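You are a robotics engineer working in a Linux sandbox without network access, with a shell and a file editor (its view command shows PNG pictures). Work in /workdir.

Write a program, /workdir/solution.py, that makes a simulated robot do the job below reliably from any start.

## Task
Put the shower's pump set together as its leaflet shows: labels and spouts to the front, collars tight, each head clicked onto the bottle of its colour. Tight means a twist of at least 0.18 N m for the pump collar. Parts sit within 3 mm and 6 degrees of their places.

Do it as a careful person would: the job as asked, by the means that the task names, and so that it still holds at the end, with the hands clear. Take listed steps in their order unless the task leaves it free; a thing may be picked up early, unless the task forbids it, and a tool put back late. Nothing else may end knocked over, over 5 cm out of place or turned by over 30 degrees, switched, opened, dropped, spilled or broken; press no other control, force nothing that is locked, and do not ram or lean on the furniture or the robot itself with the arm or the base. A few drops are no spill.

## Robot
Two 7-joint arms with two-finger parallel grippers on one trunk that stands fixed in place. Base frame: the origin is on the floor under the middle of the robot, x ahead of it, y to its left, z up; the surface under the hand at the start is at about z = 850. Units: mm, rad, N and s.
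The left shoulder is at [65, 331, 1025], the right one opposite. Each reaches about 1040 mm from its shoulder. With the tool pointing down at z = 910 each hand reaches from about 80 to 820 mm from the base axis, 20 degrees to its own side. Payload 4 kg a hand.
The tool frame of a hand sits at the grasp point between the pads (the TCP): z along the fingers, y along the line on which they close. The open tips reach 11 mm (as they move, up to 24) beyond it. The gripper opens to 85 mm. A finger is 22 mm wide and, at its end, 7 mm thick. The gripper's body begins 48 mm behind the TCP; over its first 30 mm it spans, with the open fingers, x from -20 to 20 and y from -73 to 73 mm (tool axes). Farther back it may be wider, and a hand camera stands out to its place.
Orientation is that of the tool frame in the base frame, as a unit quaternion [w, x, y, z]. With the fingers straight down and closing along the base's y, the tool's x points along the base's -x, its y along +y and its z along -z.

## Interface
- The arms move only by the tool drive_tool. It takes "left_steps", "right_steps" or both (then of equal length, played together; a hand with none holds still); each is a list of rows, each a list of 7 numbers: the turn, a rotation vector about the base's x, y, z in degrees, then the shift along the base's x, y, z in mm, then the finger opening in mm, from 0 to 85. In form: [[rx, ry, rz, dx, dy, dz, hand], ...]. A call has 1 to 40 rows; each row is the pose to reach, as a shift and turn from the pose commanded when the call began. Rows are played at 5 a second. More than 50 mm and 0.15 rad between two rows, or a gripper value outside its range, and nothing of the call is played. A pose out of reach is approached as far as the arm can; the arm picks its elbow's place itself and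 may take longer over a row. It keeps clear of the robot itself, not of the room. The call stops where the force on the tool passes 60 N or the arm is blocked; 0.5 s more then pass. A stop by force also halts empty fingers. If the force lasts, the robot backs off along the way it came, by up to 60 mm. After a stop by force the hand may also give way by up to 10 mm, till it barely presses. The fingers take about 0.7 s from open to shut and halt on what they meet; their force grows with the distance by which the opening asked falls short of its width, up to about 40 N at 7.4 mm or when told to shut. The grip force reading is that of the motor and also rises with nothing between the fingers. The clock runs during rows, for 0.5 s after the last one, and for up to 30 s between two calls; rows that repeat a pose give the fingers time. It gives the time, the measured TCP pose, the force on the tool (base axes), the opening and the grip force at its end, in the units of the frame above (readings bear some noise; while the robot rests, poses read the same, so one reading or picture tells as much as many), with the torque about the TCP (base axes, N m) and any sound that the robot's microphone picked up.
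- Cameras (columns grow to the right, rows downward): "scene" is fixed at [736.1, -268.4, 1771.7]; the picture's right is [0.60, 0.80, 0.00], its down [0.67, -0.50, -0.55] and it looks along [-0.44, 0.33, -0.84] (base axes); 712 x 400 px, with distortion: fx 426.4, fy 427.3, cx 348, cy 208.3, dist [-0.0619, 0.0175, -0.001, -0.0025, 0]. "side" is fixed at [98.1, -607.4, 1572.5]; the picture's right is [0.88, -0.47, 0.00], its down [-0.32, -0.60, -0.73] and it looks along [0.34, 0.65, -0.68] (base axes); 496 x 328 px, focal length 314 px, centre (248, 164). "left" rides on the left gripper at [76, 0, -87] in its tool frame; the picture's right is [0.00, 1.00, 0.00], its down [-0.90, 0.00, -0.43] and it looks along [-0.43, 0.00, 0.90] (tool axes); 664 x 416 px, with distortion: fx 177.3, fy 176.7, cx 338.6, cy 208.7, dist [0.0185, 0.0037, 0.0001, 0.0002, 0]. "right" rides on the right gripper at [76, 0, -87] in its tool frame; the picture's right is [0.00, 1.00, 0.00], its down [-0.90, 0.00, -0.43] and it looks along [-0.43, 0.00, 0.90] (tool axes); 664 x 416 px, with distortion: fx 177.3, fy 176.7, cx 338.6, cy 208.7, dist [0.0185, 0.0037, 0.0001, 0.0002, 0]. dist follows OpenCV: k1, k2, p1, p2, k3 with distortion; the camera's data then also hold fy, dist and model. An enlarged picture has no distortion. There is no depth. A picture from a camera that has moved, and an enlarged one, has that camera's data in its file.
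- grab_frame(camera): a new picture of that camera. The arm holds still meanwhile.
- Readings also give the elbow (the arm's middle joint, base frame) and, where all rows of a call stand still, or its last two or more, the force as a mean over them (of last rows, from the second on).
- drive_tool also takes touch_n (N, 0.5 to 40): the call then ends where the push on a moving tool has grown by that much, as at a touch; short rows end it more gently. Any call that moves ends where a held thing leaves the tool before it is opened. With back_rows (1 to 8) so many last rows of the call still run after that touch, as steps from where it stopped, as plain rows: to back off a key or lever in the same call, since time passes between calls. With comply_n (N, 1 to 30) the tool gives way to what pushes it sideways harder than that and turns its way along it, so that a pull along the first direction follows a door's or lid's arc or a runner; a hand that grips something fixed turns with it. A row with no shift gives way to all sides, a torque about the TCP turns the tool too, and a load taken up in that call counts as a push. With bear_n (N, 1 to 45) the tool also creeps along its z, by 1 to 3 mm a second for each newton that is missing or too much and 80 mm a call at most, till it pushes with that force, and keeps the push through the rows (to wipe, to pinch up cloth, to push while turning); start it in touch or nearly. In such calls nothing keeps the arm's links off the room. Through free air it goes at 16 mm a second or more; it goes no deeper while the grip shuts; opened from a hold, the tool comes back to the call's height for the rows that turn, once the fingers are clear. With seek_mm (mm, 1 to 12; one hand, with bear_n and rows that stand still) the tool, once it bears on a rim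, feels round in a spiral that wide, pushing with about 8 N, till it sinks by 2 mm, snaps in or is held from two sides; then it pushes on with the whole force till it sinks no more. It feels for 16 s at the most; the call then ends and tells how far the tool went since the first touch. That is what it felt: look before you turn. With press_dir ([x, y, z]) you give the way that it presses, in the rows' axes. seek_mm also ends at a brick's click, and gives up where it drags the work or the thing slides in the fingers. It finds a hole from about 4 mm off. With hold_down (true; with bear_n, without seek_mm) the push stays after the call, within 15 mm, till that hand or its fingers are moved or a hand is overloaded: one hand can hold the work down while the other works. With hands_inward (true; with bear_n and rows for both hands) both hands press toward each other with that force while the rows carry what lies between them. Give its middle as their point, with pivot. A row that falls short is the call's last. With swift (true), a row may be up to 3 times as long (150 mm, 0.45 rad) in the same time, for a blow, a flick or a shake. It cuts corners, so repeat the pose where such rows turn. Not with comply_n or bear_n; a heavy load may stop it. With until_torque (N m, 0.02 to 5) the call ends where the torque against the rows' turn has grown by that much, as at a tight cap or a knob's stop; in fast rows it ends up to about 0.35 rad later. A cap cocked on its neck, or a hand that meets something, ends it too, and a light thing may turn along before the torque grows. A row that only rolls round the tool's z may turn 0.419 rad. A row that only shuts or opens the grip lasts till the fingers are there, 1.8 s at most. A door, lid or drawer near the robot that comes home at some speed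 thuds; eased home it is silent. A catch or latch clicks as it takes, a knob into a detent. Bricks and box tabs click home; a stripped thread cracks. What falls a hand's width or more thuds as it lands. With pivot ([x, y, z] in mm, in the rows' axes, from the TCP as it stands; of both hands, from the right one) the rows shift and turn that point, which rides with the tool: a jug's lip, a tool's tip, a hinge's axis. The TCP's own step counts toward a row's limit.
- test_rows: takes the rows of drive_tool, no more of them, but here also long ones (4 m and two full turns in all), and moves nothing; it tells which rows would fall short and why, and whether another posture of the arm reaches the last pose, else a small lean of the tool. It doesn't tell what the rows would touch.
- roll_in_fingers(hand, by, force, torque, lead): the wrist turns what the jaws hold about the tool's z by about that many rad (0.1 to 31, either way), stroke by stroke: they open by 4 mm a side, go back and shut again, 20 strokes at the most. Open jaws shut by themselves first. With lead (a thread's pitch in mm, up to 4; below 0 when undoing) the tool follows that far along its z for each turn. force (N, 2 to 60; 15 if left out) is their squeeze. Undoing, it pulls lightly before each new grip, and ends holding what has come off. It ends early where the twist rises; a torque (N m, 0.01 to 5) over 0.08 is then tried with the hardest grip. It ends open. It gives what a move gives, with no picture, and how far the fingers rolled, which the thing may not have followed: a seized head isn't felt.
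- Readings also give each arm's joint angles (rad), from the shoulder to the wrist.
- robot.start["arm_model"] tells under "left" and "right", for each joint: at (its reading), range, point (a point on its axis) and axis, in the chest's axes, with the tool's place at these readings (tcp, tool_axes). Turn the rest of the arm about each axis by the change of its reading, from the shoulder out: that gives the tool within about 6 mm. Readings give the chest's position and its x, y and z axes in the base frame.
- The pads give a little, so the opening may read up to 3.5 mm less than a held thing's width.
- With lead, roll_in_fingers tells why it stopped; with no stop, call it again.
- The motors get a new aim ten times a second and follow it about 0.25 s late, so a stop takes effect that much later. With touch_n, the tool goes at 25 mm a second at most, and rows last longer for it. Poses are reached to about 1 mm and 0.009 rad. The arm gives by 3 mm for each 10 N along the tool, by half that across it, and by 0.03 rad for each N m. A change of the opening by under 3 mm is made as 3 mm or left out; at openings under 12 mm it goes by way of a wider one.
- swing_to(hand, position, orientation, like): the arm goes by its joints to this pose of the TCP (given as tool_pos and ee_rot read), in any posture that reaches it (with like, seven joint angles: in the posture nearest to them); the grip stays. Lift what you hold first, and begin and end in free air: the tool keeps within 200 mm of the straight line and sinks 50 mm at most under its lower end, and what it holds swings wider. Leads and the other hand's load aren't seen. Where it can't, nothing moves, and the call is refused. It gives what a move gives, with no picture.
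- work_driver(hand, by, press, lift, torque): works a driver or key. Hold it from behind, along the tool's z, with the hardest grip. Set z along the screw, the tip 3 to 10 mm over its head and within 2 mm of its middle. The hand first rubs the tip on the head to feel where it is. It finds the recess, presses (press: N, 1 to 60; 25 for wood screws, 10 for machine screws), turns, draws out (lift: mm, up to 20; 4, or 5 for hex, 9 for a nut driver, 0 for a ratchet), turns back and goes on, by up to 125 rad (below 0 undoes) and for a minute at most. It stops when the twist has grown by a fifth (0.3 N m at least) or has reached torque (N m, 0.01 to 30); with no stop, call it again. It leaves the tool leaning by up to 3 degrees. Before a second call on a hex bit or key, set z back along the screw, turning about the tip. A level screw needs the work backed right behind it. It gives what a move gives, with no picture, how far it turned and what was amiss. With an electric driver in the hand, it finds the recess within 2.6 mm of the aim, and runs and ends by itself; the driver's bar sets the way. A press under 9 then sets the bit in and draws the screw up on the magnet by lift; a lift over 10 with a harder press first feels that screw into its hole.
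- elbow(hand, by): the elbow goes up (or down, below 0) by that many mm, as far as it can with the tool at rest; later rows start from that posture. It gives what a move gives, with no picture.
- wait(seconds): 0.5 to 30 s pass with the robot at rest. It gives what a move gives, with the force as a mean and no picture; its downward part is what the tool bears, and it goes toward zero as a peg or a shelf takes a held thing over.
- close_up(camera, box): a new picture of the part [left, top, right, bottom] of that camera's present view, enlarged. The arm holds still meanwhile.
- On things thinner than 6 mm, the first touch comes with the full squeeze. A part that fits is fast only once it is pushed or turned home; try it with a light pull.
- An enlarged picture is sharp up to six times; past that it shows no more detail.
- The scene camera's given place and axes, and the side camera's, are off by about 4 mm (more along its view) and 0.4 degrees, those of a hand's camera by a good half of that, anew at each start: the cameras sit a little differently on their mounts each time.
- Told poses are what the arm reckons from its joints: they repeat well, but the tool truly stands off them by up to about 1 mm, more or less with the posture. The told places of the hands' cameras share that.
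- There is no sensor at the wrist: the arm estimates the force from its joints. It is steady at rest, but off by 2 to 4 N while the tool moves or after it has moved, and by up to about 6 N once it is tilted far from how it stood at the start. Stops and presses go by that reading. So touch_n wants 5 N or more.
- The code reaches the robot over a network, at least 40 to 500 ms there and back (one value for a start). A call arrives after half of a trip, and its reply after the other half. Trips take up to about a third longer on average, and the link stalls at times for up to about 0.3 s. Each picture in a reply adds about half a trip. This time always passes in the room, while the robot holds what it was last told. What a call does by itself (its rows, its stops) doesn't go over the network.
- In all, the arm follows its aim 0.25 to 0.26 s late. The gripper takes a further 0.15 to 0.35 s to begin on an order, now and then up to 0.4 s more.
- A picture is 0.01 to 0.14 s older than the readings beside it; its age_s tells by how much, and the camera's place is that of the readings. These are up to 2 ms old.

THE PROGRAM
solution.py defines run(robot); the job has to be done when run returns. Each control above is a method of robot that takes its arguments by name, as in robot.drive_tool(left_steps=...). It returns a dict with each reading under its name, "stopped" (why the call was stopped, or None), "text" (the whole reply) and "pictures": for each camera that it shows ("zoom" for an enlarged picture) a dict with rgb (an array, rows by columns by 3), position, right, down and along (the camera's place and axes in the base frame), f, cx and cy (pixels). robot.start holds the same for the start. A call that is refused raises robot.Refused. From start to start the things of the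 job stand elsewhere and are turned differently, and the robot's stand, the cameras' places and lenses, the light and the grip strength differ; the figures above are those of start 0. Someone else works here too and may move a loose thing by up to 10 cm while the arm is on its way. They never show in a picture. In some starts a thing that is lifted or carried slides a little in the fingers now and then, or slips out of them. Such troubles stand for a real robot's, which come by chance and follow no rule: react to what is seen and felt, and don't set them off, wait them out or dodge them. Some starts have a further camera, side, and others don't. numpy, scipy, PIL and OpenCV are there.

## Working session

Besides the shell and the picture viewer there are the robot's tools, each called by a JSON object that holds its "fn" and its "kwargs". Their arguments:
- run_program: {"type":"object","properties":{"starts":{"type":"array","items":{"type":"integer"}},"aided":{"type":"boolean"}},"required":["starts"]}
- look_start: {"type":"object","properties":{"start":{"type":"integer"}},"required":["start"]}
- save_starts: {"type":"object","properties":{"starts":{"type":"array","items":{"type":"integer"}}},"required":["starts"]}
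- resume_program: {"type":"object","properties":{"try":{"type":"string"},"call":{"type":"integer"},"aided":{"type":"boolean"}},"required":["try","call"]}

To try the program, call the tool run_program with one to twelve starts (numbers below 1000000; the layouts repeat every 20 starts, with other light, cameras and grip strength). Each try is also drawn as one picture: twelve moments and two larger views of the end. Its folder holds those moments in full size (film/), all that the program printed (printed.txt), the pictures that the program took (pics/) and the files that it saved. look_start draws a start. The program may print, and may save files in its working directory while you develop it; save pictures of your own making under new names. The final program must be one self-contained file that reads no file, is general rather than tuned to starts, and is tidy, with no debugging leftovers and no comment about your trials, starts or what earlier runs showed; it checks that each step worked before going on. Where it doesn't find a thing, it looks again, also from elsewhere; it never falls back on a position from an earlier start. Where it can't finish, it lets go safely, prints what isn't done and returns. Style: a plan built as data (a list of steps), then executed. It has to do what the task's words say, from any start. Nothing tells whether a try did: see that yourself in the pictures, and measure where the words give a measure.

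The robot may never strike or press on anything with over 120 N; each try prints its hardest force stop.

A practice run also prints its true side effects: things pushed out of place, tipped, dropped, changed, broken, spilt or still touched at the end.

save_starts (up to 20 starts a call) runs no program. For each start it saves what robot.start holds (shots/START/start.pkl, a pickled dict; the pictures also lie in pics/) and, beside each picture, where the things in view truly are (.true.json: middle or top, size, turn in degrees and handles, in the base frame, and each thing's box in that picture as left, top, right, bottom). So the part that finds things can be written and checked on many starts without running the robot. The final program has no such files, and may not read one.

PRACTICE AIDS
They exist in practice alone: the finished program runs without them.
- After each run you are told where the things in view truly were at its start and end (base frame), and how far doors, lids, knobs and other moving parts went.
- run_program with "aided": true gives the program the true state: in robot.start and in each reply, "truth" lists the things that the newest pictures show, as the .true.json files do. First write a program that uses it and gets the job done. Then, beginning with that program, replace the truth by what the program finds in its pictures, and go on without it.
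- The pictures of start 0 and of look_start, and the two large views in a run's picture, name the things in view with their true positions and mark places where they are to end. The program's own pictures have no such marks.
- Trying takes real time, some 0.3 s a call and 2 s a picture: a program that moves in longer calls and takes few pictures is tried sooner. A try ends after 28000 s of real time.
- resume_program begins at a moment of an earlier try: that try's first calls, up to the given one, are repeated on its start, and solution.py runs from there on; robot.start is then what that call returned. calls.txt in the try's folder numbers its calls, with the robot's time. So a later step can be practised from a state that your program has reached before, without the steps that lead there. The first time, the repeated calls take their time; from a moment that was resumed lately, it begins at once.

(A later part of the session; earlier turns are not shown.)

```bash
cd /workdir && cat src/35_things.py src/50_survey.py src/70_plan.py
```

```text
# ---------------------------------------------------------------------------
# The things on the bench, and what is known of them.
# ---------------------------------------------------------------------------

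SEARCH_RANGE = np.array([200, 280])
LEDGES = (3, 16, 42, 116)
LEVEL, TILTING = (2, 2, 0, 0, 0, 4), (2, 2, 2, 4, 4, 4)


class Trouble(Exception):
    """Something did not work out; the step is looked at anew and tried again."""


class OutOfReach(Trouble):
    """A part does not show, or the fingers cannot get at it."""


@dataclass(eq=False)
class Thing:
    """A thing, the marks (tint, weight, points) that it is known by, and its pose while that is known."""

    name: str
    shape: Shape
    marks: list
    yaws: range = range(1)
    pose: np.ndarray = None
    home: np.ndarray = None
    last_seen: np.ndarray = None
    fumbles: list = field(default_factory=list)
    misses: list = field(default_factory=list)
    shoves: list = field(default_factory=list)

    def lose(self, pose):
        self.pose, self.last_seen = None, carry(pose, self.shape.middle)

    def doubt(self, place):
        """How much less a sighting counts at a place that has been examined in vain before."""
        return 0.1 * sum(norm(place - miss) < 12 for miss in self.misses)

    @property
    def kind(self):
        return self.name.split()[-1]

    @property
    def tints(self):
        return {tint for tint, weight, _ in self.marks if weight > 0}

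    @property
    def least_support(self):
        """How much of its outline has to show in a clear close-up; coils and bristles have vague ones."""
        return 0.45 if self.kind in ("spring", "brush") else 0.6

    @property
    def round(self):
        return len(self.yaws) == 1

    @property
    def middle(self):
        return carry(self.pose, self.shape.middle)

    @property
    def height(self):
        return 2 * self.shape.middle[2]


def hoops(*heights_and_radii, x=0.0, y=0.0):
    return np.vstack([ring(z, r, x, y, 8.0)[:, :3] for z, r in heights_and_radii])


def border(x, y, z, half_x, half_y):
    return rectangle(x, y, z, half_x, half_y, 16.0)[:, :3]


def plain(tint, inside, outside, contrast=0.6):
    return [(tint, 1.0, inside), (tint, -contrast, outside)]


def new_caddy():
    plate = np.vstack([border(0, 0, 16, 113, 53), grid(span(-100, 100, 20), (-48, -18), [16])])
    floors = np.vstack([border(x, y, 16, 8, 8) for x, y in POCKETS.values()])
    rims = [border(x, y, 42, 30, 30) for x, y in POCKETS.values()]
    rims += [hoops((42, 8), x=x, y=y) for x, y in (FUNNEL_SOCKET, BRUSH_SOCKET)]
    weighted = [(0.6, plate), (0.4, floors), (-0.6, np.vstack(rims)), (-0.5, border(0, 0, 8, 132, 72))]
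    return Thing("caddy", CADDY, [("black", *mark) for mark in weighted], range(0, 360, 5))


def new_tray(shape):
    inside = np.vstack([border(0, 0, 5, 117, 122), border(0, 0, 5, 70, 70)])
    return Thing("tray", shape, plain("grey", inside, border(0, 0, 0, 133, 138), 1.0), range(-21, 22, 3))


def new_leaflet():
    inside = grid([0], span(-200, 200, 20), (8, 16))
    outside = np.vstack([grid([0], span(-200, 200, 50), [-12]), grid([0], (-224, 224), (6, 12, 18, 24))])
    marks = plain("paper", carry(LEAFLET_LEAN, inside), carry(LEAFLET_LEAN, outside), 1.0)
    return Thing("leaflet", LEAFLET, marks, range(-21, 22, 3))


def new_bottle(colour):
    marks = plain(colour, grid((-22, 22), (-22, 22), (8, 80, 96)), grid((-31, 0, 31), (-31, 0, 31), [96]))
    return Thing(f"{colour} bottle", BOTTLE, marks, range(0, 90, 6))


def new_barrel():
    marks = plain("white", hoops((110, 9.5), (108, 10), (80, 7)), hoops((110, 17)))
    return Thing("barrel", BARREL, marks + [("purple", -1.0, hoops((40, 2), (54, 2)))])


def new_spring():
    return Thing("spring", SPRING, plain("wire", hoops((3, 5), (12, 5), (21, 5)), hoops((3, 11), (21, 11))))


def new_piston():
    inside, outside = hoops((4, 4.5), (16, 2), (28, 2), (42, 2.5)), hoops((4, 10), (42, 8))
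    return Thing("piston", PISTON, plain("red", inside, outside))


def new_collar():
    inside = hoops((2, 14), (14, 14), (18, 9), (20, 2))
    return Thing("collar", COLLAR, plain("black", inside, hoops((14, 21), (14, 25))))


def new_head(colour):
    tint = "amber" if colour == "orange" else colour
    body = plain(tint, hoops((16, 8), (16, 4)), hoops((16, 15), (16, 19)))
    spout = plain(tint, grid([0], span(-30, -14, 2), [12]), grid((-7, 7), span(-30, -18, 4), [12]))
    marks = [(tint, weight / 2, points) for _, weight, points in body + spout]
    return Thing(f"{colour} head", HEAD, marks, range(0, 360, 5))


def new_funnel():
    return Thing("funnel", FUNNEL, plain("yellow", hoops((54, 19), (48, 17), (36, 9)), hoops((54, 26))))


def new_brush():
    bristles = plain("white", hoops((104, 8), (88, 8), (72, 8)), hoops((104, 15)))
    return Thing("brush", BRUSH, bristles + [("purple", 0.5, hoops((40, 3), (54, 3)))])


class Bench:
    """The table's height and all things that have been found on it."""

    def __init__(self):
        self.table = NOMINAL_TABLE
        self.caddy, self.leaflet = new_caddy(), new_leaflet()
        self.trays = {"left": new_tray(TALL_PARTS_TRAY), "right": new_tray(SMALL_PARTS_TRAY)}
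        tall = [*map(new_bottle, POCKETS), new_brush(), new_funnel(), *(new_barrel() for _ in POCKETS)]
        small = [*map(new_head, POCKETS), *(new() for new in (new_collar, new_piston, new_spring) for _ in POCKETS)]
        self.kits = {"right": small, "left": tall}
        self.parts = tall + small

    def known(self, *but):
        things = [self.caddy, self.leaflet, *self.trays.values(), *self.parts]
        return [thing for thing in things if thing.pose is not None and thing not in but]

    def untouched(self):
        return [part for part in self.parts if part.pose is not None and part.pose is part.home]

    def bodies(self, *but):
        return [(thing.shape, thing.pose) for thing in self.known(*but)]

    @property
    def edge(self):
        """How far ahead the table begins."""
        return min(tray.middle[0] for tray in self.trays.values()) - 172

    def floor(self, point):
        """The height of the table, the tray or the caddy under the point."""
        for base, height in [(self.caddy, CADDY_FLOOR), *((tray, TRAY_FLOOR) for tray in self.trays.values())]:
            if base.pose is not None and all(abs(carry(inv(base.pose), point)[:2]) < base.shape.half[:2]):
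                return self.table + height
        return self.table

    def top(self):
        """The height of the tallest part, or of one that may stand somewhere unseen."""
        tops = [carry(part.pose, part.shape.skin)[:, 2].max() for part in self.known() if part in self.parts]
        return max([self.table + 120, *tops])

    def find_fixture(self, thing, views, low, high, riders=()):
        """Finds the caddy, a tray or the leaflet within a rectangle; riders are pairs of a part and its pose on it."""
        rests = [shift(z=self.table) @ turn(z=yaw) for yaw in thing.yaws]
        marks, fits = list(thing.marks), []
        for part, place in riders[: len(POCKETS)]:
            marks += [(tint, weight / 2, carry(place, points)) for tint, weight, points in part.marks]
        for _, pose in tint_peaks(views, marks, rests, low, high, 4.0, 8):
            others = [(part.shape, pose @ place) for part, place in riders]
            fits.append(align(views, thing.shape, pose, 15, (3, 3, 0, 0, 0, 2), others, (8, 5, 3)))
            if fits[-1][1] > 0.6:
                break
        pose, share = max(fits, key=lambda found: found[1])
        print("fixture", thing.name, fmt(pose), round(share, 2), len(fits))  # DEV
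        if share < 0.3:
            raise Trouble(f"the {thing.name} was not found")
        thing.pose = pose

    def standing(self, thing, views, area, count):
        """Pairs of a support and a pose at which the views show such a thing standing, the clearest first."""
        rests = [shift(z=self.table + 3) @ turn(z=yaw) for yaw in thing.yaws]
        spread, found = (1, 1, 0.1, 0.3, 0.3, 0 if thing.round else 5), []
        for score, pose in tint_peaks(views, thing.marks, rests, *area, 2.0, count):
            if score > 0.25:
                pose[2, 3] = self.floor(pose[:3, 3])
                pose, share = align(views, thing.shape, pose, 4, spread)
                found.append((score * share, share, pose))
        return [sighting[1:] for sighting in sorted(found, key=lambda sighting: -sighting[0])]

    def evidence(self, thing, view, centre):
        """For each pixel, whether it speaks for the thing (1), against it (-1) or shows something else (0)."""

        def disc(width):
            return cv2.getStructuringElement(cv2.MORPH_ELLIPSE, 2 * [int(width * view.scale(centre)) | 1])

        tinted = np.max([view.tint(tint) for tint in thing.tints], 0)
        wood = view.silhouette(CADDY_WOOD, self.caddy.pose)
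        if "amber" in thing.tints:
            tinted = np.maximum(tinted, view.tint("shaded amber") * (1 - wood))
        tinted = tinted * view.beyond(self.edge + 6, self.table)
        if thing.kind in ("spring", "brush"):
            tinted = cv2.morphologyEx(tinted, cv2.MORPH_CLOSE, disc(9))
        wide = cv2.morphologyEx(tinted, cv2.MORPH_OPEN, np.ones_like(disc(4 * np.median(thing.shape.half))))
        weights = (2 * tinted - 1) * (wide < 0.5)
        if "black" in thing.tints:
            weights[view.silhouette(CADDY, self.caddy.pose) > wood] = 0.2
        for other in self.known(thing, self.caddy, *self.trays.values()):
            covered = view.silhouette(other.shape, other.pose) > 0
            alike = other is self.leaflet or tinted[covered].sum() > 0.4 * covered.sum()
            weights[covered] = 0 if alike else weights[covered].clip(0)
        return weights * (1 - view.silhouette(view.hand, view.tool))

    def resting(self, thing, views, starts):
        """Fits a thing from each start (a pose and a spread); gives support and pose where it rests on something."""
        shape, others = thing.shape, self.bodies(thing)
        for start, spread in starts:
            pose, share = align(views, shape, start, 3 + shape.reach / 10, spread, others, (8, 6, 4, 3))
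            skin = carry(pose, shape.skin)
            height = skin[:, 2].min() - self.floor(skin[skin[:, 2].argmin()])
            share -= 0.04 * (spread == TILTING)
            if abs(height) < 3:
                yield share, shift(z=-height) @ pose
            elif height > 0 and abs(self.gaps(skin, thing).min()) < 5:
                yield share, pose

    def fallen(self, thing, views, evidence, area):
        """Pairs of a support and a pose at which the views show such a thing, whichever way up and on whatever."""
        shape, firsts, further = thing.shape, [], []
        for lean in (0, 90, 180) if thing.round else (0, 90, 180, 270):
            rest = shift(z=-carry(turn(y=lean), shape.skin)[:, 2].min()) @ turn(y=lean)
            yaws = range(0, 360, 360 if thing.round and lean != 90 else 12)
            rests = [shift(z=self.table + ledge) @ turn(z=yaw) @ rest for ledge in LEDGES for yaw in yaws]
            marks = plain("own", *shape.footprint(rest), 0.4)
            marks = [(tint, weight, carry(inv(rest), points)) for tint, weight, points in marks]
            peaks = tint_peaks(views, marks, rests, *area, 3.0, 3, {"own": evidence})
            firsts, further = firsts + peaks[:1], further + peaks[1:]
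        for _, rough in firsts + sorted(further, key=lambda peak: -peak[0])[:3]:
            filled = fill_silhouettes(views, evidence, shape, rough)
            flipped = fill_silhouettes(views, evidence, shape, upended(shape, filled))
            flat = shift(z=self.floor(rough[:3, 3]) - carry(rough, shape.skin)[:, 2].min()) @ rough
            starts = [(flat, LEVEL), (upended(shape, flat), LEVEL)]
            yield from self.resting(thing, views, starts + [(pose, TILTING) for pose in (rough, filled, flipped)])

    def traced(self, thing, views, poses, shifts):
        """Pairs of a support and a pose at which edges alone show the thing, near one of the poses with a shift."""
        trials = []
        for pose in poses:
            outlines = outlines_of(views, thing.shape, pose, self.bodies(thing))
            pose = best_trial(outlines, [pose], shifts, 1.0)
            trials.append((support(outlines, pose, 1.0, 250), pose))
        best = [pose for _, pose in sorted(trials, key=lambda trial: -trial[0])[:5]]
        best = [align(views, thing.shape, pose, 2, TILTING, self.bodies(thing))[0] for pose in best]
        return self.resting(thing, views, [(pose, TILTING) for pose in best])

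    def traced_on_caddy(self, thing, views):
        """As traced, for a round thing that lies on the caddy's plate or between the bottles."""
        spots = [(x, -35, CADDY_FLOOR) for x in span(-100, 100, 40)] + [(x, y, 42) for x in ALLEYS for y in (5, 40)]
        ways = list(tumbles(thing.shape, (0, 90, 180)))
        rests = [shift(z=-carry(way, thing.shape.skin)[:, 2].min()) @ way for way in ways]
        poses = [self.caddy.pose @ shift(*spot) @ rest for spot in spots for rest in rests]
        return self.traced(thing, views, poses, grid(around(20, 2), around(20, 2), [0]))

    def traced_at(self, thing, views, place):
        """As traced, for a round thing that lies any way round at a place."""
        poses = [shift(*place) @ way for way in tumbles(thing.shape, range(0, 181, 20))]
        return self.traced(thing, views, poses, grid(around(10, 2), around(10, 2), around(6, 2)))

    def is_free(self, thing, pose, *but):
        middle, others = carry(pose, [thing.shape.middle]), self.known(thing, *but)
        return all(other.shape.gap(other.pose, middle, 5)[0] > 3 for other in others if other in self.parts)

    def find_parts(self, things, views, area):
        """Looks for things that are alike and stand upright."""
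        missing = list(things)
        for share, pose in self.standing(things[0], views, area, len(things) + 3):
            if missing and share > 0.42 and self.is_free(missing[0], pose):
                missing[0].pose = missing[0].home = pose
                missing.pop(0)

    def sightings(self, thing, views, centre, close):
        """Pairs of a merit and a pose at which the views show a thing that may lie any way, the best first.

        It is looked for close to the centre, or far round it. A collar is as black as the plate and as shadows.
        """
        reach, found = thing.shape.reach + 15 if close else SEARCH_RANGE, []
        area = centre[:2] - reach, centre[:2] + reach
        evidence = [self.evidence(thing, view, centre) for view in views]
        loose = [part for part in self.untouched() if not part.tints & thing.tints]
        fits = [*self.standing(thing, views, area, 6), *self.fallen(thing, views, evidence, area)]
        if thing.kind == "collar":
            fits += self.traced_at(thing, views, centre) if close else self.traced_on_caddy(thing, views)
        for share, pose in fits:
< truncated lines 310-331 >
...w in views:
            white = view.tint("white")
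            for side, pose in enumerate(poses):
                points = carry(pose, label)
                shown = view.frames(view.project(points)) & (unit(points - view.eye) @ pose[:3, 1] > 0.12)
                for shape, place in [(view.hand, view.tool), *self.bodies(bottle)]:
                    shown[shown] = ~shape.hides(place, points[shown], view.eye, 1.5)
                share = sample(white, view.project(points[shown])).sum() / max(shown.sum(), 0.6 * len(label))
                scores[side] = max(scores[side], share)
        bottle.pose = poses[scores.argmax()]
        print("label", bottle.name, scores)  # DEV
        return scores.max() > max(0.5, np.sort(scores)[-2] + 0.3)

    def crowding(self, part, point):
        """The share of the floor round the point that things other than the part take up; what is near counts most."""
        patch = hoops(*((0, radius) for radius in span(5, part.shape.reach + 50, 4)))
        taken = self.gaps(patch + (*point[:2], self.floor(point) + 3), part) < 2
        return np.average(taken, weights=norm(patch, axis=1) ** -1.5)

    def gaps(self, points, *but, limit=6.0):
        """How near each point comes to the table or to any known thing, up to a limit."""
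        low, high = points.min(0) - limit, points.max(0) + limit
        near = [t for t in self.known(*but) if norm(t.middle - np.clip(t.middle, low, high)) < t.shape.reach]
        over_table = np.minimum(points[:, 2] - self.table, limit)
        return np.min([over_table, *(thing.shape.gap(thing.pose, points, limit) for thing in near)], 0)

# ---------------------------------------------------------------------------
# Looking over the bench.
# ---------------------------------------------------------------------------

HIGH = NOMINAL_TABLE + 300
MOST_LEAN = 40.0


def retry(what, attempts):
    """Makes one attempt after the other until one works."""
    for attempt in attempts:
        try:
            return attempt()
        except Trouble as trouble:
            print(f"Could not yet {what}: {trouble}.")
    raise Trouble(f"Could not {what}")


class Scout:
    """Moves the hand cameras about to find things."""

    def __init__(self, arms, bench):
        self.arms, self.bench = arms, bench

    def other(self, arm):
        return self.arms["right" if arm.side == "left" else "left"]

    def take_turn(self, arm, *places):
        """Takes the other arm to its own side, clear of this one and of the places, to watch the caddy."""
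        other, (x, y) = self.other(arm), self.bench.caddy.pose[:2, 3]
        out = max(other.sign * y + 320, *(other.sign * place[1] + 240 for place in (arm.aim[:3, 3], *places)))
        post = other.eased(tool_pose((x - 50, other.sign * out, self.bench.table + 230), 0, (arm.sign * 40, 0, 0)))
        if norm(other.aim - post) > 20:
            other.travel(post, self.bench.table + 230)

    def overview(self, x):
        for arm in self.arms.values():
            arm.climb(HIGH)
        for arm in sorted(self.arms.values(), key=lambda arm: arm.sign * arm.aim[1, 3]):
            arm.move(tool_pose((x, arm.sign * 220, HIGH + 50), 0), grip=85)
        views = []
        for arm in self.arms.values():
            views += [arm.look((x + 20, arm.sign * y, NOMINAL_TABLE), 760) for y in (60, 380)]
            balance(arm.camera, views[-2:], grid(span(x - 140, x + 100, 10), span(-550, 550, 10), [NOMINAL_TABLE]))
        return views

    def calibrate(self, arm):
        """Looks at the caddy and the fingers from three sides; gives the table's height."""
        caddy = self.bench.caddy
        natural = heading(caddy.middle - arm.shoulder)
        views, finger_views = [], []
        for azimuth, height in ((-110, 210), (110, 210), (0, 280)):
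            goal = tool_pose((*caddy.middle[:2], NOMINAL_TABLE + height), natural + azimuth)
            arm.travel(arm.eased(goal), NOMINAL_TABLE + 210, grip=40)
            views.append(arm.look(caddy.middle, 420))
            finger_views.append(arm.look(carry(arm.pose, (0, 0, 16)), 88))
        pose, share, finger_share = calibrate(arm.camera, finger_views, views, CADDY, caddy.pose)
        print("calibrated", arm.side, pose[:3, 3], share, finger_share, arm.camera.mount[:3, 3])  # DEV
        if min(share, finger_share) < 0.7:
            raise Trouble(f"the {arm.side} camera could not be measured against the caddy")
        caddy.pose = pose
        return pose[2, 3]

    def find_fixtures(self, x):
        bench, views = self.bench, self.overview(x)
        bench.find_fixture(bench.caddy, views, (220, -350), (700, 350))
        heights, views_ahead = [], []
        for arm in self.arms.values():
            self.take_turn(arm)
            heights.append(self.calibrate(arm))
            ahead = bench.caddy.middle + (250, 0, 0)
            self.view_from(arm, bench.caddy.middle + (90, arm.sign * 100, 400), ahead)
            views_ahead.append(arm.look(ahead, 1500))
        bench.table = bench.caddy.pose[2, 3] = np.mean(heights)
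        for arm, height in zip(self.arms.values(), heights):
            arm.camera.mount = shift(z=height - bench.table) @ arm.camera.mount
        x, y = bench.caddy.pose[:2, 3]
        bench.find_fixture(bench.trays["left"], views, (220, y + 100), (700, y + 600))
        bench.find_fixture(bench.trays["right"], views, (220, y - 600), (700, y - 100))
        back = max(tray.pose[0, 3] for tray in bench.trays.values()) + 135
        bench.find_fixture(bench.leaflet, views_ahead, (back, y - 400), (back + 250, y + 400))
        dbg("leaflet", [(view, LEAFLET, bench.leaflet.pose) for view in views_ahead])  # DEV

    def view_from(self, arm, eye, point):
        """Takes the camera to the eye's place, or as near as it gets, and has it face the point."""
        home = np.array([arm.shoulder[0] + 400, arm.shoulder[1], eye[2]])
        for place in np.linspace(eye, home, 20):
            lean = np.clip(np.degrees(np.arctan2(point[0] - place[0], place[2] - point[2])) + 4, -12, 25)
            pose = tool_pose((0, 0, 0), 0, (0, -lean, 0))
            pose = shift(*(place - (pose @ arm.camera.mount)[:3, 3])) @ pose
            if arm.reaches(pose):
                break
        self.take_turn(arm, pose[:3, 3])
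        with contextlib.suppress(Trouble):
            arm.travel(pose, self.bench.table + 220, grip=85)

    def scan(self, arm, centre, tall, beyond=1):
        """Pictures of the table round the centre from three places, two of them beyond it (1) or before it (-1)."""
        height, width = (380, 480) if tall else (310, 340)
        centre, views = np.array([*centre[:2], self.bench.table]), []
        for x, y in ((0.3, -0.33), (-0.08, 0), (0.3, 0.33))[:: arm.sign]:
            self.view_from(arm, centre + (beyond * x * width, y * width, height), centre)
            views += [arm.look(centre + (dx, 0.6 * y * width, 20), width) for dx in (-80, 90)]
        return views

    def survey(self):
        """Finds the caddy, the trays and the leaflet, and then the parts on and round the trays."""
        bench = self.bench
        retry("look over the bench", [functools.partial(self.find_fixtures, x) for x in (400, 470, 340, 420)])
        for side, parts in bench.kits.items():
            centre = bench.trays[side].middle
            views = self.scan(self.arms[side], centre, side == "left")
            area = centre[:2] - SEARCH_RANGE, centre[:2] + SEARCH_RANGE
            for name in dict.fromkeys(part.name for part in parts):
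                bench.find_parts([part for part in parts if part.name == name], views, area)
            for part in parts:
                self.find_front(self.arms[side], part, views)

    def nearest_arm(self, point):
        return self.arms["left" if point[1] > self.bench.caddy.pose[1, 3] else "right"]

    def examine(self, part, place):
        """Looks closely for the part at a place, from above and from sides on which nothing hides it."""
        bench, arm, views = self.bench, self.nearest_arm(place), []
        above = np.array([*place[:2], max(bench.table + 310, place[2] + 250)])
        eyes = [above + 120 * turn(z=angle)[:3, 0] for angle in range(0, 360, 30)]
        eyes = [eye for eye in eyes if not any(shape.hides(pose, place[None], eye) for shape, pose in bench.bodies())]
        for eye in [above, *eyes[:: 1 + len(eyes) // 4]]:
            self.view_from(arm, eye, place)
            views.append(arm.look(place, 4 * part.shape.reach))
        checkpoint(arm.robot, self, part, place, len(views), name="ex")  # DEV
        for merit, pose in bench.sightings(part, views, place, close=True)[:1]:
            print("EXAM", part.name, fmt(pose), round(merit, 2))  # DEV
            if merit > 0.7:
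                bench.note_found(part, pose)
        self.find_front(arm, part, views)

    def search(self, part):
        """Looks for a part where it was last seen, then all over the bench."""
        bench = self.bench
        tall = part in bench.kits["left"]
        own, far = (bench.trays[side].middle for side in ("left", "right")[:: 1 if tall else -1])
        likely = [centre for centre in (part.last_seen, bench.caddy.middle) if centre is not None]
        scans = list(itertools.product(likely, (1, -1)))
        scans.insert(len(likely) - 1, (own + (-70, 0, 0), 1))
        for centre, beyond in [*scans, (own + (0, np.sign(own[1] - far[1]) * 150, 0), 1), (far, 1)]:
            views = self.scan(self.nearest_arm(centre), centre, tall, beyond)
            checkpoint(self.arms["left"].robot, self, part, centre, name="se")  # DEV
            sightings = bench.sightings(part, views, centre, close=False)
            places = [(merit, carry(pose, part.shape.middle)) for merit, pose in sightings]
            for _ in range(2):
                merit, place = max(places, key=lambda seen: seen[0] - part.doubt(seen[1]), default=(0, centre))
                if merit - part.doubt(place) < 0.5:
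                    break
                print("SEEN", part.name, place, round(merit, 2))  # DEV
                self.examine(part, place)
                if part.pose is not None:
                    print("FOUND", part.name, fmt(part.pose))  # DEV
                    return
                part.misses.append(place)
                places = [seen for seen in places if norm(seen[1] - place) > 20]
        raise OutOfReach(f"the {part.name} was not found")

    def find_front(self, arm, part, views):
        """Finds a standing bottle's label, looking at its sides if need be; without one it is not found."""
        if part.kind != "bottle" or part.pose is None or lean_of(part.pose) > MOST_LEAN:
            return
        if self.bench.find_label(part, views):
            return
        centre = part.pose[:3, 3]
        sides = [(part.pose @ turn(z=angle))[:3, 0] for angle in range(0, 360, 90)]
        for outward in sorted(sides, key=lambda side: side[0]):
            self.view_from(arm, centre + 150 * outward + 330 * UP, centre)
            if self.bench.find_label(part, [arm.look(part.middle, 200)]):
                return
        part.lose(part.pose)

    def follow_caddy(self, parts):
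        """Finds the caddy anew, and with it the parts that sit in it."""
        caddy, centre = self.bench.caddy, self.bench.caddy.middle
        riders = [(part, inv(caddy.pose) @ part.pose) for part in parts]
        views = self.scan(self.nearest_arm(centre), centre, True)
        self.bench.find_fixture(caddy, views, centre[:2] - 130, centre[:2] + 130, riders)
        for part, place in riders:
            part.pose = caddy.pose @ place


# ---------------------------------------------------------------------------
# The plan.
# ---------------------------------------------------------------------------


@dataclass(frozen=True, eq=False)
class Joint:
    """Where a part sits on the part of another joint, or in the caddy.

    The seat is where its foot ends. The others are heights over the seat: where it first meets its
    base, where it has surely entered, where it is let go, and where it rests until it is made fast.
    """

    part: str
    base: "Joint"
    seat: tuple
    mouth: float
    entry: float
    release: float
    rest: float = 0.0

    @property
    def level(self):
        return self.seat[2] + (self.base.level if self.base else 0.0)

    @property
    def root(self):
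        return self.base.root if self.base else self

    def __str__(self):
        return f"the {self.part} of the {self.root.part}" if self.base else f"the {self.part}"


@dataclass(frozen=True)
class Step:
    action: str
    joint: Joint

    def __str__(self):
        return f"{self.action} {self.joint}"


def make_plan():
    """The leaflet's steps, in its order."""
    bottles = [Joint(f"{colour} bottle", None, (*pocket, 18), 24, 14, 0.5) for colour, pocket in POCKETS.items()]
    barrels = [Joint("barrel", bottle, (0, 0, 6), 46, 32, 9.5) for bottle in bottles]
    springs = [Joint("spring", barrel, (0, 0, 72), 38, 33, 29) for barrel in barrels]
    pistons = [Joint("piston", barrel, (0, 0, 94), 16, 13.5, 0.5) for barrel in barrels]
    collars = [Joint("collar", barrel, (0, 0, 96), 42, 12, 8.3, 8) for barrel in barrels]
    heads = [Joint(f"{colour} head", collar, (0, 0, 33), 9, 7, 1.2, 1.2) for colour, collar in zip(POCKETS, collars)]
    brush = Joint("brush", None, (*BRUSH_SOCKET, 18), 26, 16, 0.7)
    funnel = Joint("funnel", None, (*FUNNEL_SOCKET, 18), 22, 12, 0.7)
    stages = [
        (bottles + barrels, ("insert", "settle")),
        (springs, ("insert",)),
        (pistons, ("insert", "settle")),
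        (collars, ("insert", "tighten")),
        (heads, ("insert", "straighten", "click")),
        ([brush, funnel], ("insert", "settle")),
    ]
    return [Step(action, joint) for joints, actions in stages for joint in joints for action in actions]


def carry_out(fitter, step):
    print("STEP", step, now())  # DEV
    try:
        getattr(fitter, step.action)(step.joint)
    except Trouble:
        fitter.hands.withdraw()
        raise


def run(robot):
    readings = dict(robot.start)
    scout = Scout({side: Arm(robot, side, readings) for side in ("left", "right")}, Bench())
    fitter, plan = Fitter(scout), make_plan()
    try:
        scout, fitter, plan = restore(robot, scout, fitter, plan) or (scout.survey(), (scout, fitter, plan))[1]  # DEV: scout.survey()
        while plan:
            checkpoint(robot, scout, fitter, plan)  # DEV
            devretry(fitter, plan, plan[0], [functools.partial(carry_out, fitter, plan[0])] * 10)  # DEV: retry(plan[0], [functools.partial(carry_out, fitter, plan[0])] * 12)
            plan.pop(0)
    except Trouble as trouble:
        print(f"{trouble}. Not done: {'; '.join(map(str, plan))}.")
    try:
        fitter.hands.put_back()
        for arm in scout.arms.values():
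            scout.take_turn(arm)
    except Trouble as trouble:
        print(f"The hands could not be taken clear: {trouble}")
```

```bash
cd /workdir && cat src/40_arm.py; cat dev/sw.py; cat dev/f3.py; cat dev/trial.py
```

```text
# ---------------------------------------------------------------------------
# The arms.
# ---------------------------------------------------------------------------

FINGERS_DOWN = turn(x=180)


def tool_pose(position, azimuth, tilt=(0, 0, 0)):
    """Fingers down with the camera toward the azimuth, then tilted by a turn vector."""
    return shift(*position) @ turn(*tilt) @ turn(z=azimuth) @ FINGERS_DOWN


def azimuth_and_tilt(pose):
    tilt = turn_onto(-UP, pose[:3, 2])
    return heading((tilt.T @ pose)[:3, 0]), turn_vector(tilt)


class Arm:
    """One arm with its camera. It keeps the commanded pose, to which all rows refer."""

    def __init__(self, robot, side, readings):
        self.robot, self.side, self.readings = robot, side, readings
        self.sign = 1 if side == "left" else -1
        model = readings["arm_model"][side]
        joints = np.array([*model["point"][1::2], model["tcp"]])
        self.shoulder = joints[0] + readings["chest position"]
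        self.links = norm(np.diff(joints, axis=0), axis=1)
        self.aim = self.pose
        self.grip = min(85.0, self.opening)
        self.heard = ""
        self.camera = Camera(inv(self.pose) @ picture_pose(readings["pictures"][side]))

    def read(self, name):
        return np.array(self.readings[f"{self.side}_{name}"], float)

    @property
    def pose(self):
        pose = shift(*self.read("tool_pos"))
        pose[:3, :3] = Rotation.from_quat(np.roll(self.read("ee_rot"), -1)).as_matrix()
        return pose

    @property
    def opening(self):
        return float(self.read("opening"))

    def call(self, control, **arguments):
        try:
            reply = getattr(self.robot, control)(**arguments)
        except self.robot.Refused as refusal:
            raise Trouble(f"{control} was refused: {refusal}") from refusal
        self.readings.update(reply)
        self.heard += str(reply.get("heard") or "")
        return reply

    def wrist(self, pose):
        """From the shoulder to the wrist at that pose."""
        return carry(pose, -self.links[2] * UP) - self.shoulder

    def forearm(self, pose):
        """The forearm's direction in the tool frame at that pose, with the elbow up."""
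        (upper, fore, _), wrist = self.links, self.wrist(pose)
        way, along = unit(wrist), min(upper, (upper**2 - fore**2 + wrist @ wrist) / (2 * norm(wrist)))
        elbow = way * along + unit(UP - way * way[2]) * np.sqrt(upper**2 - along**2)
        return unit(wrist - elbow) @ pose[:3, :3]

    def wrist_turn(self, pose):
        """About how far the last joint is from the middle of its range at that pose."""
        return heading(self.forearm(pose))

    def reaches(self, pose):
        """Whether the arm gets to the pose clear of the trunk, and with its joints well within range."""
        if pose[0, 3] < 140 or not 265 < norm(self.wrist(pose)) < sum(self.links[:2]) - 15:
            return False
        return angle_between(self.forearm(pose), UP) < 112 and abs(self.wrist_turn(pose)) < 135

    def eased(self, pose, foot=(0, 0, 0)):
        """The pose, leaned about a point of the tool frame as far as it takes to be in reach."""
        axis = unit(np.cross(pose[:3, 3] - self.shoulder, UP))
        leaned = (nudged(pose, (0, 0, 0, *(lean * axis)), foot) for lean in around(45, 3))
        return next(filter(self.reaches, leaned), pose)

    def play(self, poses, **options):
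        rows = [[*turn_vector(pose @ inv(self.aim)), *(pose - self.aim)[:3, 3], self.grip] for pose in poses]
        reply = self.call("drive_tool", **{f"{self.side}_steps": np.array(rows).tolist()}, **options)
        self.aim = self.pose if reply["stopped"] else poses[-1]
        return reply

    def way_to(self, goal, step):
        """Poses along a straight line, turning the way round that the last joint allows."""
        (start, tilt), (end, end_tilt) = azimuth_and_tilt(self.aim), azimuth_and_tilt(goal)

        def way(by):
            first, last = np.r_[self.aim[:3, 3], start, tilt], np.r_[goal[:3, 3], start + by, end_tilt]
            count = int(max(norm((last - first)[:3]) / step, (abs(by) + norm(end_tilt - tilt)) / 8)) + 1
            return [tool_pose(p[:3], p[3], p[4:]) for p in np.linspace(first, last, count + 1)[1:]]

        now, by = -self.sign * np.degrees(self.read("joint angles")[6]), wrap(end - start)
        then = np.unwrap([now, *map(self.wrist_turn, way(by))], period=360)[-1]
        return way(by + wrap(then) - then)

    def move(self, goal, step=35.0, grip=None):
        """Goes to the goal through free air."""
        if grip is not None:
            self.grip = float(grip)
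        for _ in range(2):
            poses = self.way_to(goal, step) + [goal]
            for chunk in np.array_split(poses, (len(poses) + 20) // 21):
                if stopped := self.play(chunk)["stopped"]:
                    raise Trouble(f"the {self.side} arm was stopped: {stopped}")
            error = np.r_[(self.pose - goal)[:3, 3], turn_vector(self.pose @ inv(goal))]
            if norm(error[:3]) < 2.5 and norm(error[3:]) < 2:
                self.aim = nudged(goal, 0.3 * error)
                return
            self.aim = self.pose
        raise Trouble(f"the {self.side} arm fell short of its goal")

    def feel(self, goal, force, step=1.5):
        """Goes slowly toward the goal until it meets that force; gives how far it stays short."""
        way, length = (goal - self.pose)[:3, 3], norm((goal - self.aim)[:3, 3])
        reply = self.play(self.way_to(goal, max(step, length / 37)) + [goal], touch_n=force)
        if "left the tool" in str(reply["stopped"]):
            raise Trouble(f"the {self.side} hand has lost what it held")
        return (goal - self.pose)[:3, 3] @ unit(way)

    def approach(self, goal):
        """Goes on to a goal near things; a first touch may be a false one, a second is not."""
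        if all(self.feel(goal, 8, step) > 2 for step in (5, 2)):
            raise Trouble(f"the {self.side} hand was held up on its way")

    def bear_down(self):
        """From a touch, presses down a little harder than any push fit needs, and eases off again."""
        self.play([self.aim] * 20, bear_n=45)
        self.play([shift(z=height) @ self.aim for height in (-2, -4, -4, -4, *range(0, 51, 5))])
        self.aim = self.pose

    def step(self, way, step=10.0):
        self.move(shift(*way) @ self.aim, step)

    def home_in(self, goal, point):
        """Comes down onto the goal in small steps until a point of the tool frame is in line.

        Gives the shift by which the aim has to lie off the goal for that.
        """
        if norm((goal - self.aim)[:2, 3]) > 2 or norm(turn_vector(goal @ inv(self.aim))) > 2:
            self.move(shift(z=3) @ goal, 5)
        bias = np.zeros(3)
        for count, height in enumerate((1.5, 0, 1.5, 0, 1.5, 0)):
            self.play([shift(*(bias + UP * height)) @ goal])
            error = (carry(self.pose, point) - carry(goal, point)) * (1, 1, 0)
            if count and norm(error) < 0.3 + 0.03 * count:
                break
            bias -= 0.5 * error
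        print("homed", count, error, bias)  # DEV
        return shift(*bias)

    def over(self, pose, height, foot):
        return self.eased(shift(z=max(0.0, height - carry(pose, foot)[2])) @ pose, foot)

    def climb(self, height, foot=(0, 0, 0)):
        """Goes up until the foot, a point of the tool frame, is at that height or above it."""
        if carry(self.aim, foot)[2] < height - 5:
            self.move(self.over(self.aim, height, foot), 25.0)

    def travel(self, goal, height, grip=None, foot=(0, 0, 0)):
        """Goes up to the height, across, and down to the goal."""
        wound = abs(self.read("joint angles")[0] - self.easy_joints(self.aim)[0]) > 0.9
        height += 60 * wound
        over = self.over(goal, height, foot)
        self.climb(height, foot)
        if wound:
            self.swing(over)
        self.move(over, grip=grip)
        if not np.allclose(over, goal):
            self.move(goal, 25.0)

    def easy_joints(self, pose):
        """Roughly the joint angles for that pose with the elbow straight up."""
        joints = self.read("joint angles") * (0, 0, 0, 1, 0, 1, 0)
        joints[[0, 6]] = -self.sign * np.radians([heading(self.wrist(pose)), self.wrist_turn(pose)])
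        return joints

    def swing(self, goal):
        """Goes there by the joints if it may, which unwinds a shoulder that has turned against the upper arm."""
        try:
            reply = self.call(
                "swing_to",
                hand=self.side,
                position=goal[:3, 3].tolist(),
                orientation=np.roll(Rotation.from_matrix(goal[:3, :3]).as_quat(), 1).tolist(),
                like=self.easy_joints(goal).tolist(),
            )
        except Trouble:
            return
        self.aim = self.pose
        if "left the tool" in str(reply["stopped"]):
            raise Trouble(f"the {self.side} hand has lost what it held")

    def set_grip(self, opening):
        self.grip = float(opening)
        self.play([self.aim] * 3)

    def look(self, point, width):
        """A close-up of the point that is at least that wide there, as far as the lens allows."""
        lens = self.robot.start["pictures"][self.side]
        size = np.array(lens["rgb"].shape[1::-1], float)
        seen = carry(inv(self.pose @ self.camera.mount), point)
        depth = max(seen[2], 20.0)
        half = size / 2 / np.clip(size[0] * depth / (lens["f"] * width), 1.3, 6.0)
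        middle = np.clip(seen[:2] / depth * lens["f"] + (lens["cx"], lens["cy"]), half, size - half)
        box = [int(round(edge)) for edge in (*(middle - half), *(middle + half))]
        picture = self.call("close_up", camera=self.side, box=box)["pictures"]["zoom"]
        tool = picture_pose(picture) @ inv(self.camera.told)
        tool[:3, 3] = self.read("tool_pos")
        return View(picture, self.camera, tool, self.opening)


from ex import *
import lib
lib.now=lambda:''
# sw.py RUN:call : what make_room would do after that examination
class Stop(Exception): pass
for a in sys.argv[1:]:
    sc,part,place,views=exam(a); B=sc.bench; part.shoves=[]
    m,p=B.sightings(part,views,place,True)[0]; B.note_found(part,p); H=Hands(sc); arm=sc.nearest_arm(part.middle)
    goal=B.caddy.pose@shift(0,24,150); t=time.time()
    print(a,part.kind,round(m,2),carry(inv(B.caddy.pose),part.middle),round(lean_of(p)),'cost',[round(min((w[0] for w in H.grasps(r,part,p,goal)),default=999)) for r in (arm,sc.other(arm))],flush=True)
    def stop(*a): raise Stop
    sc.take_turn=stop
    try: H.make_room(arm,part,goal); print('  none')
    except Stop: pass
    print('  ',round(time.time()-t),'s',flush=True)
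from ex import *
import lib
lib.print=lambda *a:0
for a in sys.argv[1:]:
    a,_,at=a.partition('@'); sc,part,centre,views=exam(a); t=time.time(); close=len(views)!=6; S=sc.bench.sightings(part,views,centre,close); out=[]
    for m,p in S:
        c=carry(p,part.shape.middle)
        if all(norm(c-o[1])>20 for o in out): out.append((m,c,lean_of(p)))
    print(a,part.kind,'close'*close,f'{time.time()-t:.0f}s',*[f"{m:.2f}@{c[0]:.0f},{c[1]:.0f},{c[2]:.0f}/{l:.0f}" for k,(m,c,l) in enumerate(out) if k<3],flush=True)

# dev: drop trials
_QUIET = True
_mk = make_plan
def make_plan():
    plan = _mk(); J = {str(s.joint): s.joint for s in plan}; out = []
    spec = __import__('json').load(open('/workdir/dev/trials.json'))
    for s in plan:
        n = spec.get(str(s.joint), 0)
        if s.action == 'insert': out += [Step('trial', s.joint)] * n + [Step('tidy', s.joint)] * (n > 0 and not str(s.joint).startswith(('the barrel', 'the green bottle', 'the blue bottle')))
        if s.joint.part.split()[-1] in ('bottle', 'barrel'): out.append(s)
    return out
_RNG = []
def _truth(robot, part, point):
    for e in robot.log[::-1]:
        if e[2].get('truth'):
            T = e[2]['truth']; T = T['things'] if isinstance(T, dict) else T
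            T = [t for t in T if part.kind in t['name'].split()[-1] and 'centre' in t]
            return min(T, key=lambda t: norm(np.array(t['centre']) - point), default=None)
def _trial(self, joint):
    part, hands, robot = self.part_of(joint), self.hands, self.scout.arms['left'].robot
    if not _RNG: _RNG.append(np.random.default_rng(int(robot.start['pictures']['left']['rgb'].sum())))
    if len(robot.log) > 1050 or getattr(part, 'dropped', 0) and len(robot.log) - part.dropped > 330 and not hands.load or getattr(part, 'nf', 0) > 1: raise Trouble('FORCED END')
    try: self.pick(joint)
    except Trouble as t:
        part.nf = getattr(part, 'nf', 0) + ('not found' in str(t)); raise
    if not hands.load: print('RESULT', part.name, 'IN SEAT 99'); part.dropped = 0; raise Trouble('FORCED END')
    load = hands.load; arm = load.arm; high = self.bench.top() + HEADROOM + 30 * (part.kind in ('collar', 'head', 'brush', 'funnel'))
    _, spin = hands.placing(arm, part, inv(load.hold), self.goal(joint, joint.release))
    goal = self.goal(joint) @ turn(z=spin); goal[2, 3] = high
    if getattr(part, 'dropped', 0):
        load.bring(goal, high); mid = carry(load.pose, part.shape.middle); arm.look(mid, 200); t = _truth(robot, part, mid)
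        print('RESULT', part.name, 'calls', len(robot.log) - part.dropped, t and (np.array(t['centre']) - mid, t['tilt'])); part.dropped = part.nf = 0
        return
    frac = _RNG[0].uniform(0.45, 0.95); way = goal[:3, 3] - part.home[:3, 3]; way[2] = 0
    at = shift(*(-(1 - frac) * way)) @ goal
    self.scout.take_turn(arm, at[:3, 3] - 70 * unit(way), at[:3, 3] + 40 * unit(way)); load.bring(shift(*(-70 * unit(way))) @ at, high)
    rows = [[0, 0, 0, *(35 * k * unit(way)), arm.grip if k < 2 else load.grip.width + 8] for k in (1, 2, 3, 3, 3)]
    arm.call('drive_tool', **{f'{arm.side}_steps': np.array(rows, float).tolist()}); arm.aim = arm.pose; arm.set_grip(load.grip.open)
    part.dropped = len(robot.log); print('DROP', part.name, round(frac, 2), fmt(load.pose))
    raise Trouble('FORCED DROP')
def _tidy(self, joint):
    load = self.hands.load; pose = load and self.hands.resting_pose(load); self.hands.put_back()
    if load and load.by_top: load.part.pose = load.part.home = pose
Fitter.base_of = lambda s, j: s.bench.caddy if not j.base else s.base_of(j.base) if s.chosen.get(j.base) not in s.seated else s.chosen[j.base]
Fitter.trial, Fitter.tidy = _trial, _tidy
_exam = Scout.examine
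def _examine(self, part, place):
    _exam(self, part, place); t = _truth(self.arms['left'].robot, part, place)
    print('TRUTH', t and (np.array(t['centre']), t['tilt']), 'err', t and part.pose is not None and (part.middle - t['centre'], round(lean_of(part.pose))))
Scout.examine = _examine
```

```bash
cd /workdir && sed -n 300,335p src/35_things.py; cat src/20_shapes.py | sed -n 1,126p | grep -n -i -E "leaflet|ALLEY|SOCKET|POCKET"; cat dev/show.sh dev/f.sh dev/ex.py; cat build.sh; ls runs/051_start336 | head -30
```

```text
        It is looked for close to the centre, or far round it. A collar is as black as the plate and as shadows.
        """
        reach, found = thing.shape.reach + 15 if close else SEARCH_RANGE, []
        area = centre[:2] - reach, centre[:2] + reach
        evidence = [self.evidence(thing, view, centre) for view in views]
        loose = [part for part in self.untouched() if not part.tints & thing.tints]
        fits = [*self.standing(thing, views, area, 6), *self.fallen(thing, views, evidence, area)]
        if thing.kind == "collar":
            fits += self.traced_at(thing, views, centre) if close else self.traced_on_caddy(thing, views)
        for share, pose in fits:
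            if thing.kind == "spring" and lean_of(pose) > 90:
                pose = upended(thing.shape, pose)
            if self.is_free(thing, pose, *loose) and carry(pose, thing.shape.middle)[0] > self.edge:
                skin = carry(pose, thing.shape.skin)
                sunk = max(0, -2 - self.gaps(skin, thing, *loose).min())
                framed = sum(view.frames(view.project(skin)).mean() for view in views)
                merit = share + 0.5 * np.divide(*coverage(views, evidence, thing.shape, pose)) - sunk / 20
                found.append((merit * min(1.0, framed / 1.5), pose))
        return sorted(found, key=lambda sighting: -sighting[0])

    def note_found(self, thing, pose):
        """Takes the pose as the thing's; a part that stood in that place has been knocked away."""
        for part in self.untouched():
            if part.shape.gap(part.pose, carry(pose, thing.shape.skin), 3).min() < -2:
                part.lose(part.pose)
        thing.pose = pose

    def find_label(self, bottle, views):
        """Turns the bottle's pose so that its front is the side that shows the label, if one does."""
        label, scores = grid(span(-18, 18, 4), [-26.2], span(35, 67, 4)), np.zeros(4)
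        poses = [bottle.pose @ turn(z=90 * side) for side in range(4)]
        for view in views:
            white = view.tint("white")
            for side, pose in enumerate(poses):
                points = carry(pose, label)
                shown = view.frames(view.project(points)) & (unit(points - view.eye) @ pose[:3, 1] > 0.12)
5:POCKETS = {"orange": (-76, 24), "green": (0, 24), "blue": (76, 24)}
6:FUNNEL_SOCKET, BRUSH_SOCKET = (-40, -34), (45, -34)
7:ALLEYS = (-38, 38)
17:    for (x, y), top, outer, inner in ((FUNNEL_SOCKET, 40, 10.3, 4.9), (BRUSH_SOCKET, 44, 11.8, 6.4)):
20:    for x, y in POCKETS.values():
83:LEAFLET_LEAN = turn(y=30.5)
84:LEAFLET = Shape(
85:    [Placed(Block((0, -212, 0), (6, 212, 303)), LEAFLET_LEAN)],
86:    [polygon(carry(LEAFLET_LEAN, [(0, -212, 0), (0, 212, 0), (0, 212, 303), (0, -212, 303)]), 6.0)],
#!/bin/bash
# show.sh run from to : compact log between calls
awk -v a=$2 -v b=$3 '/^   # [0-9]+ /{n=$2} n>=a&&n<=b' /workdir/runs/$1/out.txt | grep -vE " pic |^homed|^slide|^stray|^STEP${4:+|$4}" | sed -E 's/ +/ /g; s/stops so far: [0-9]+(, the hardest at [0-9]+ N)?//; s/Tz [-0-9.]+ //; s/drive //; s/.touch_n.: //; s/ t [0-9.]+//; s/j7 [-0-9.]+//; s/; the commanded.*//; s/stopped in row//; s/\((left|right) hand\)//' | cut -c1-150
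#!/bin/bash
awk -v a=$2 -v b=$3 '/^   # [0-9]+ /{n=$2} n>=a&&n<=b&&/^(DROP|RAKE|REST|grasp|FOUND|TRUTH|Could|sweep|pass|RESULT)/{print n, $0}' /workdir/runs/$1/out.txt | sed -E 's/ +/ /g; s/array//g; s/Could not yet trial .* bottle://; s/\[real.*//' | grep -vE "TRUTH None|err False|FORCED" | cut -c1-150
from lib import *
import functools
@functools.lru_cache(2)
def LR(run): return loadrun(run)[0]
def exam(a):
    run,n=a.split(':'); n=int(n); run='/workdir/runs/'+run.replace('_','_start'); V=LR(run)
    f=[f for f in sorted(glob.glob(run+'/[se][ex]*.pkl'),key=lambda f:f[-8:]) if int(f[-8:-4])>=n][0]; n=int(f[-8:-4])
    sc,part,place,*k=U_(open(f,'rb')).load(); return sc,part,place,[V[c] for c in V if c<=n][-(k[0] if k else 6):]
def crop(v,im,P,mm,s=200):
    c=v.project(np.array(P,float)); kk=s/mm/v.scale(P); return cv2.warpAffine(im,np.array([[kk,0,s/2-kk*c[0]],[0,kk,s/2-kk*c[1]]]),(s,s),flags=cv2.INTER_CUBIC)
def sheet(rows,f='/workdir/v/a.png'):
    rows=[np.hstack([x if x.ndim==3 else np.dstack([x]*3) for x in r]) for r in rows]; W=max(r.shape[1] for r in rows)
    Image.fromarray(np.vstack([np.pad(r,((0,0),(0,W-r.shape[1]),(0,0))) for r in rows])).save(f)
if __name__=='__main__':
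    rows=[]
    for a in sys.argv[1:]:
        a,_,at=a.partition('@'); sc,part,place,views=exam(a); P=np.array(eval(at),float) if at else place
        views=[v for v in views if v.frames(v.project(P))][:4] or views[:1]; mm=3*part.shape.reach+10
        rows.append([crop(v,np.uint8(255*(v.rgb/255)**.7),P,mm,170) for v in views]+[crop(v,np.uint8(127+127*sc.bench.evidence(part,v,place)),P,mm,170) for v in views])
    sheet(rows)
#!/bin/bash
cd /workdir; cat src/*.py $1 dev/rec.py > solution.py && python -c "import solution"
calls.txt
cp0058.pkl
cp0079.pkl
cp0102.pkl
cp0122.pkl
cp0146.pkl
cp0168.pkl
cp0188.pkl
cp0236.pkl
cp0556.pkl
cp0661.pkl
d0035_leaflet.jpg
d0061_pick_orange_bottle.jpg
d0069_meas_orange_bottle.jpg
d0072_meas_orange_bottle.jpg
d0079_insp_orange_bottle.jpg
d0082_pick_green_bottle.jpg
d0089_meas_green_bottle.jpg
d0092_meas_green_bottle.jpg
d0102_insp_green_bottle.jpg
d0105_pick_blue_bottle.jpg
d0112_meas_blue_bottle.jpg
d0115_meas_blue_bottle.jpg
d0122_insp_blue_bottle.jpg
d0125_pick_barrel.jpg
d0132_meas_barrel.jpg
d0135_meas_barrel.jpg
d0146_insp_barrel.jpg
d0149_pick_barrel.jpg
d0156_meas_barrel.jpg
```

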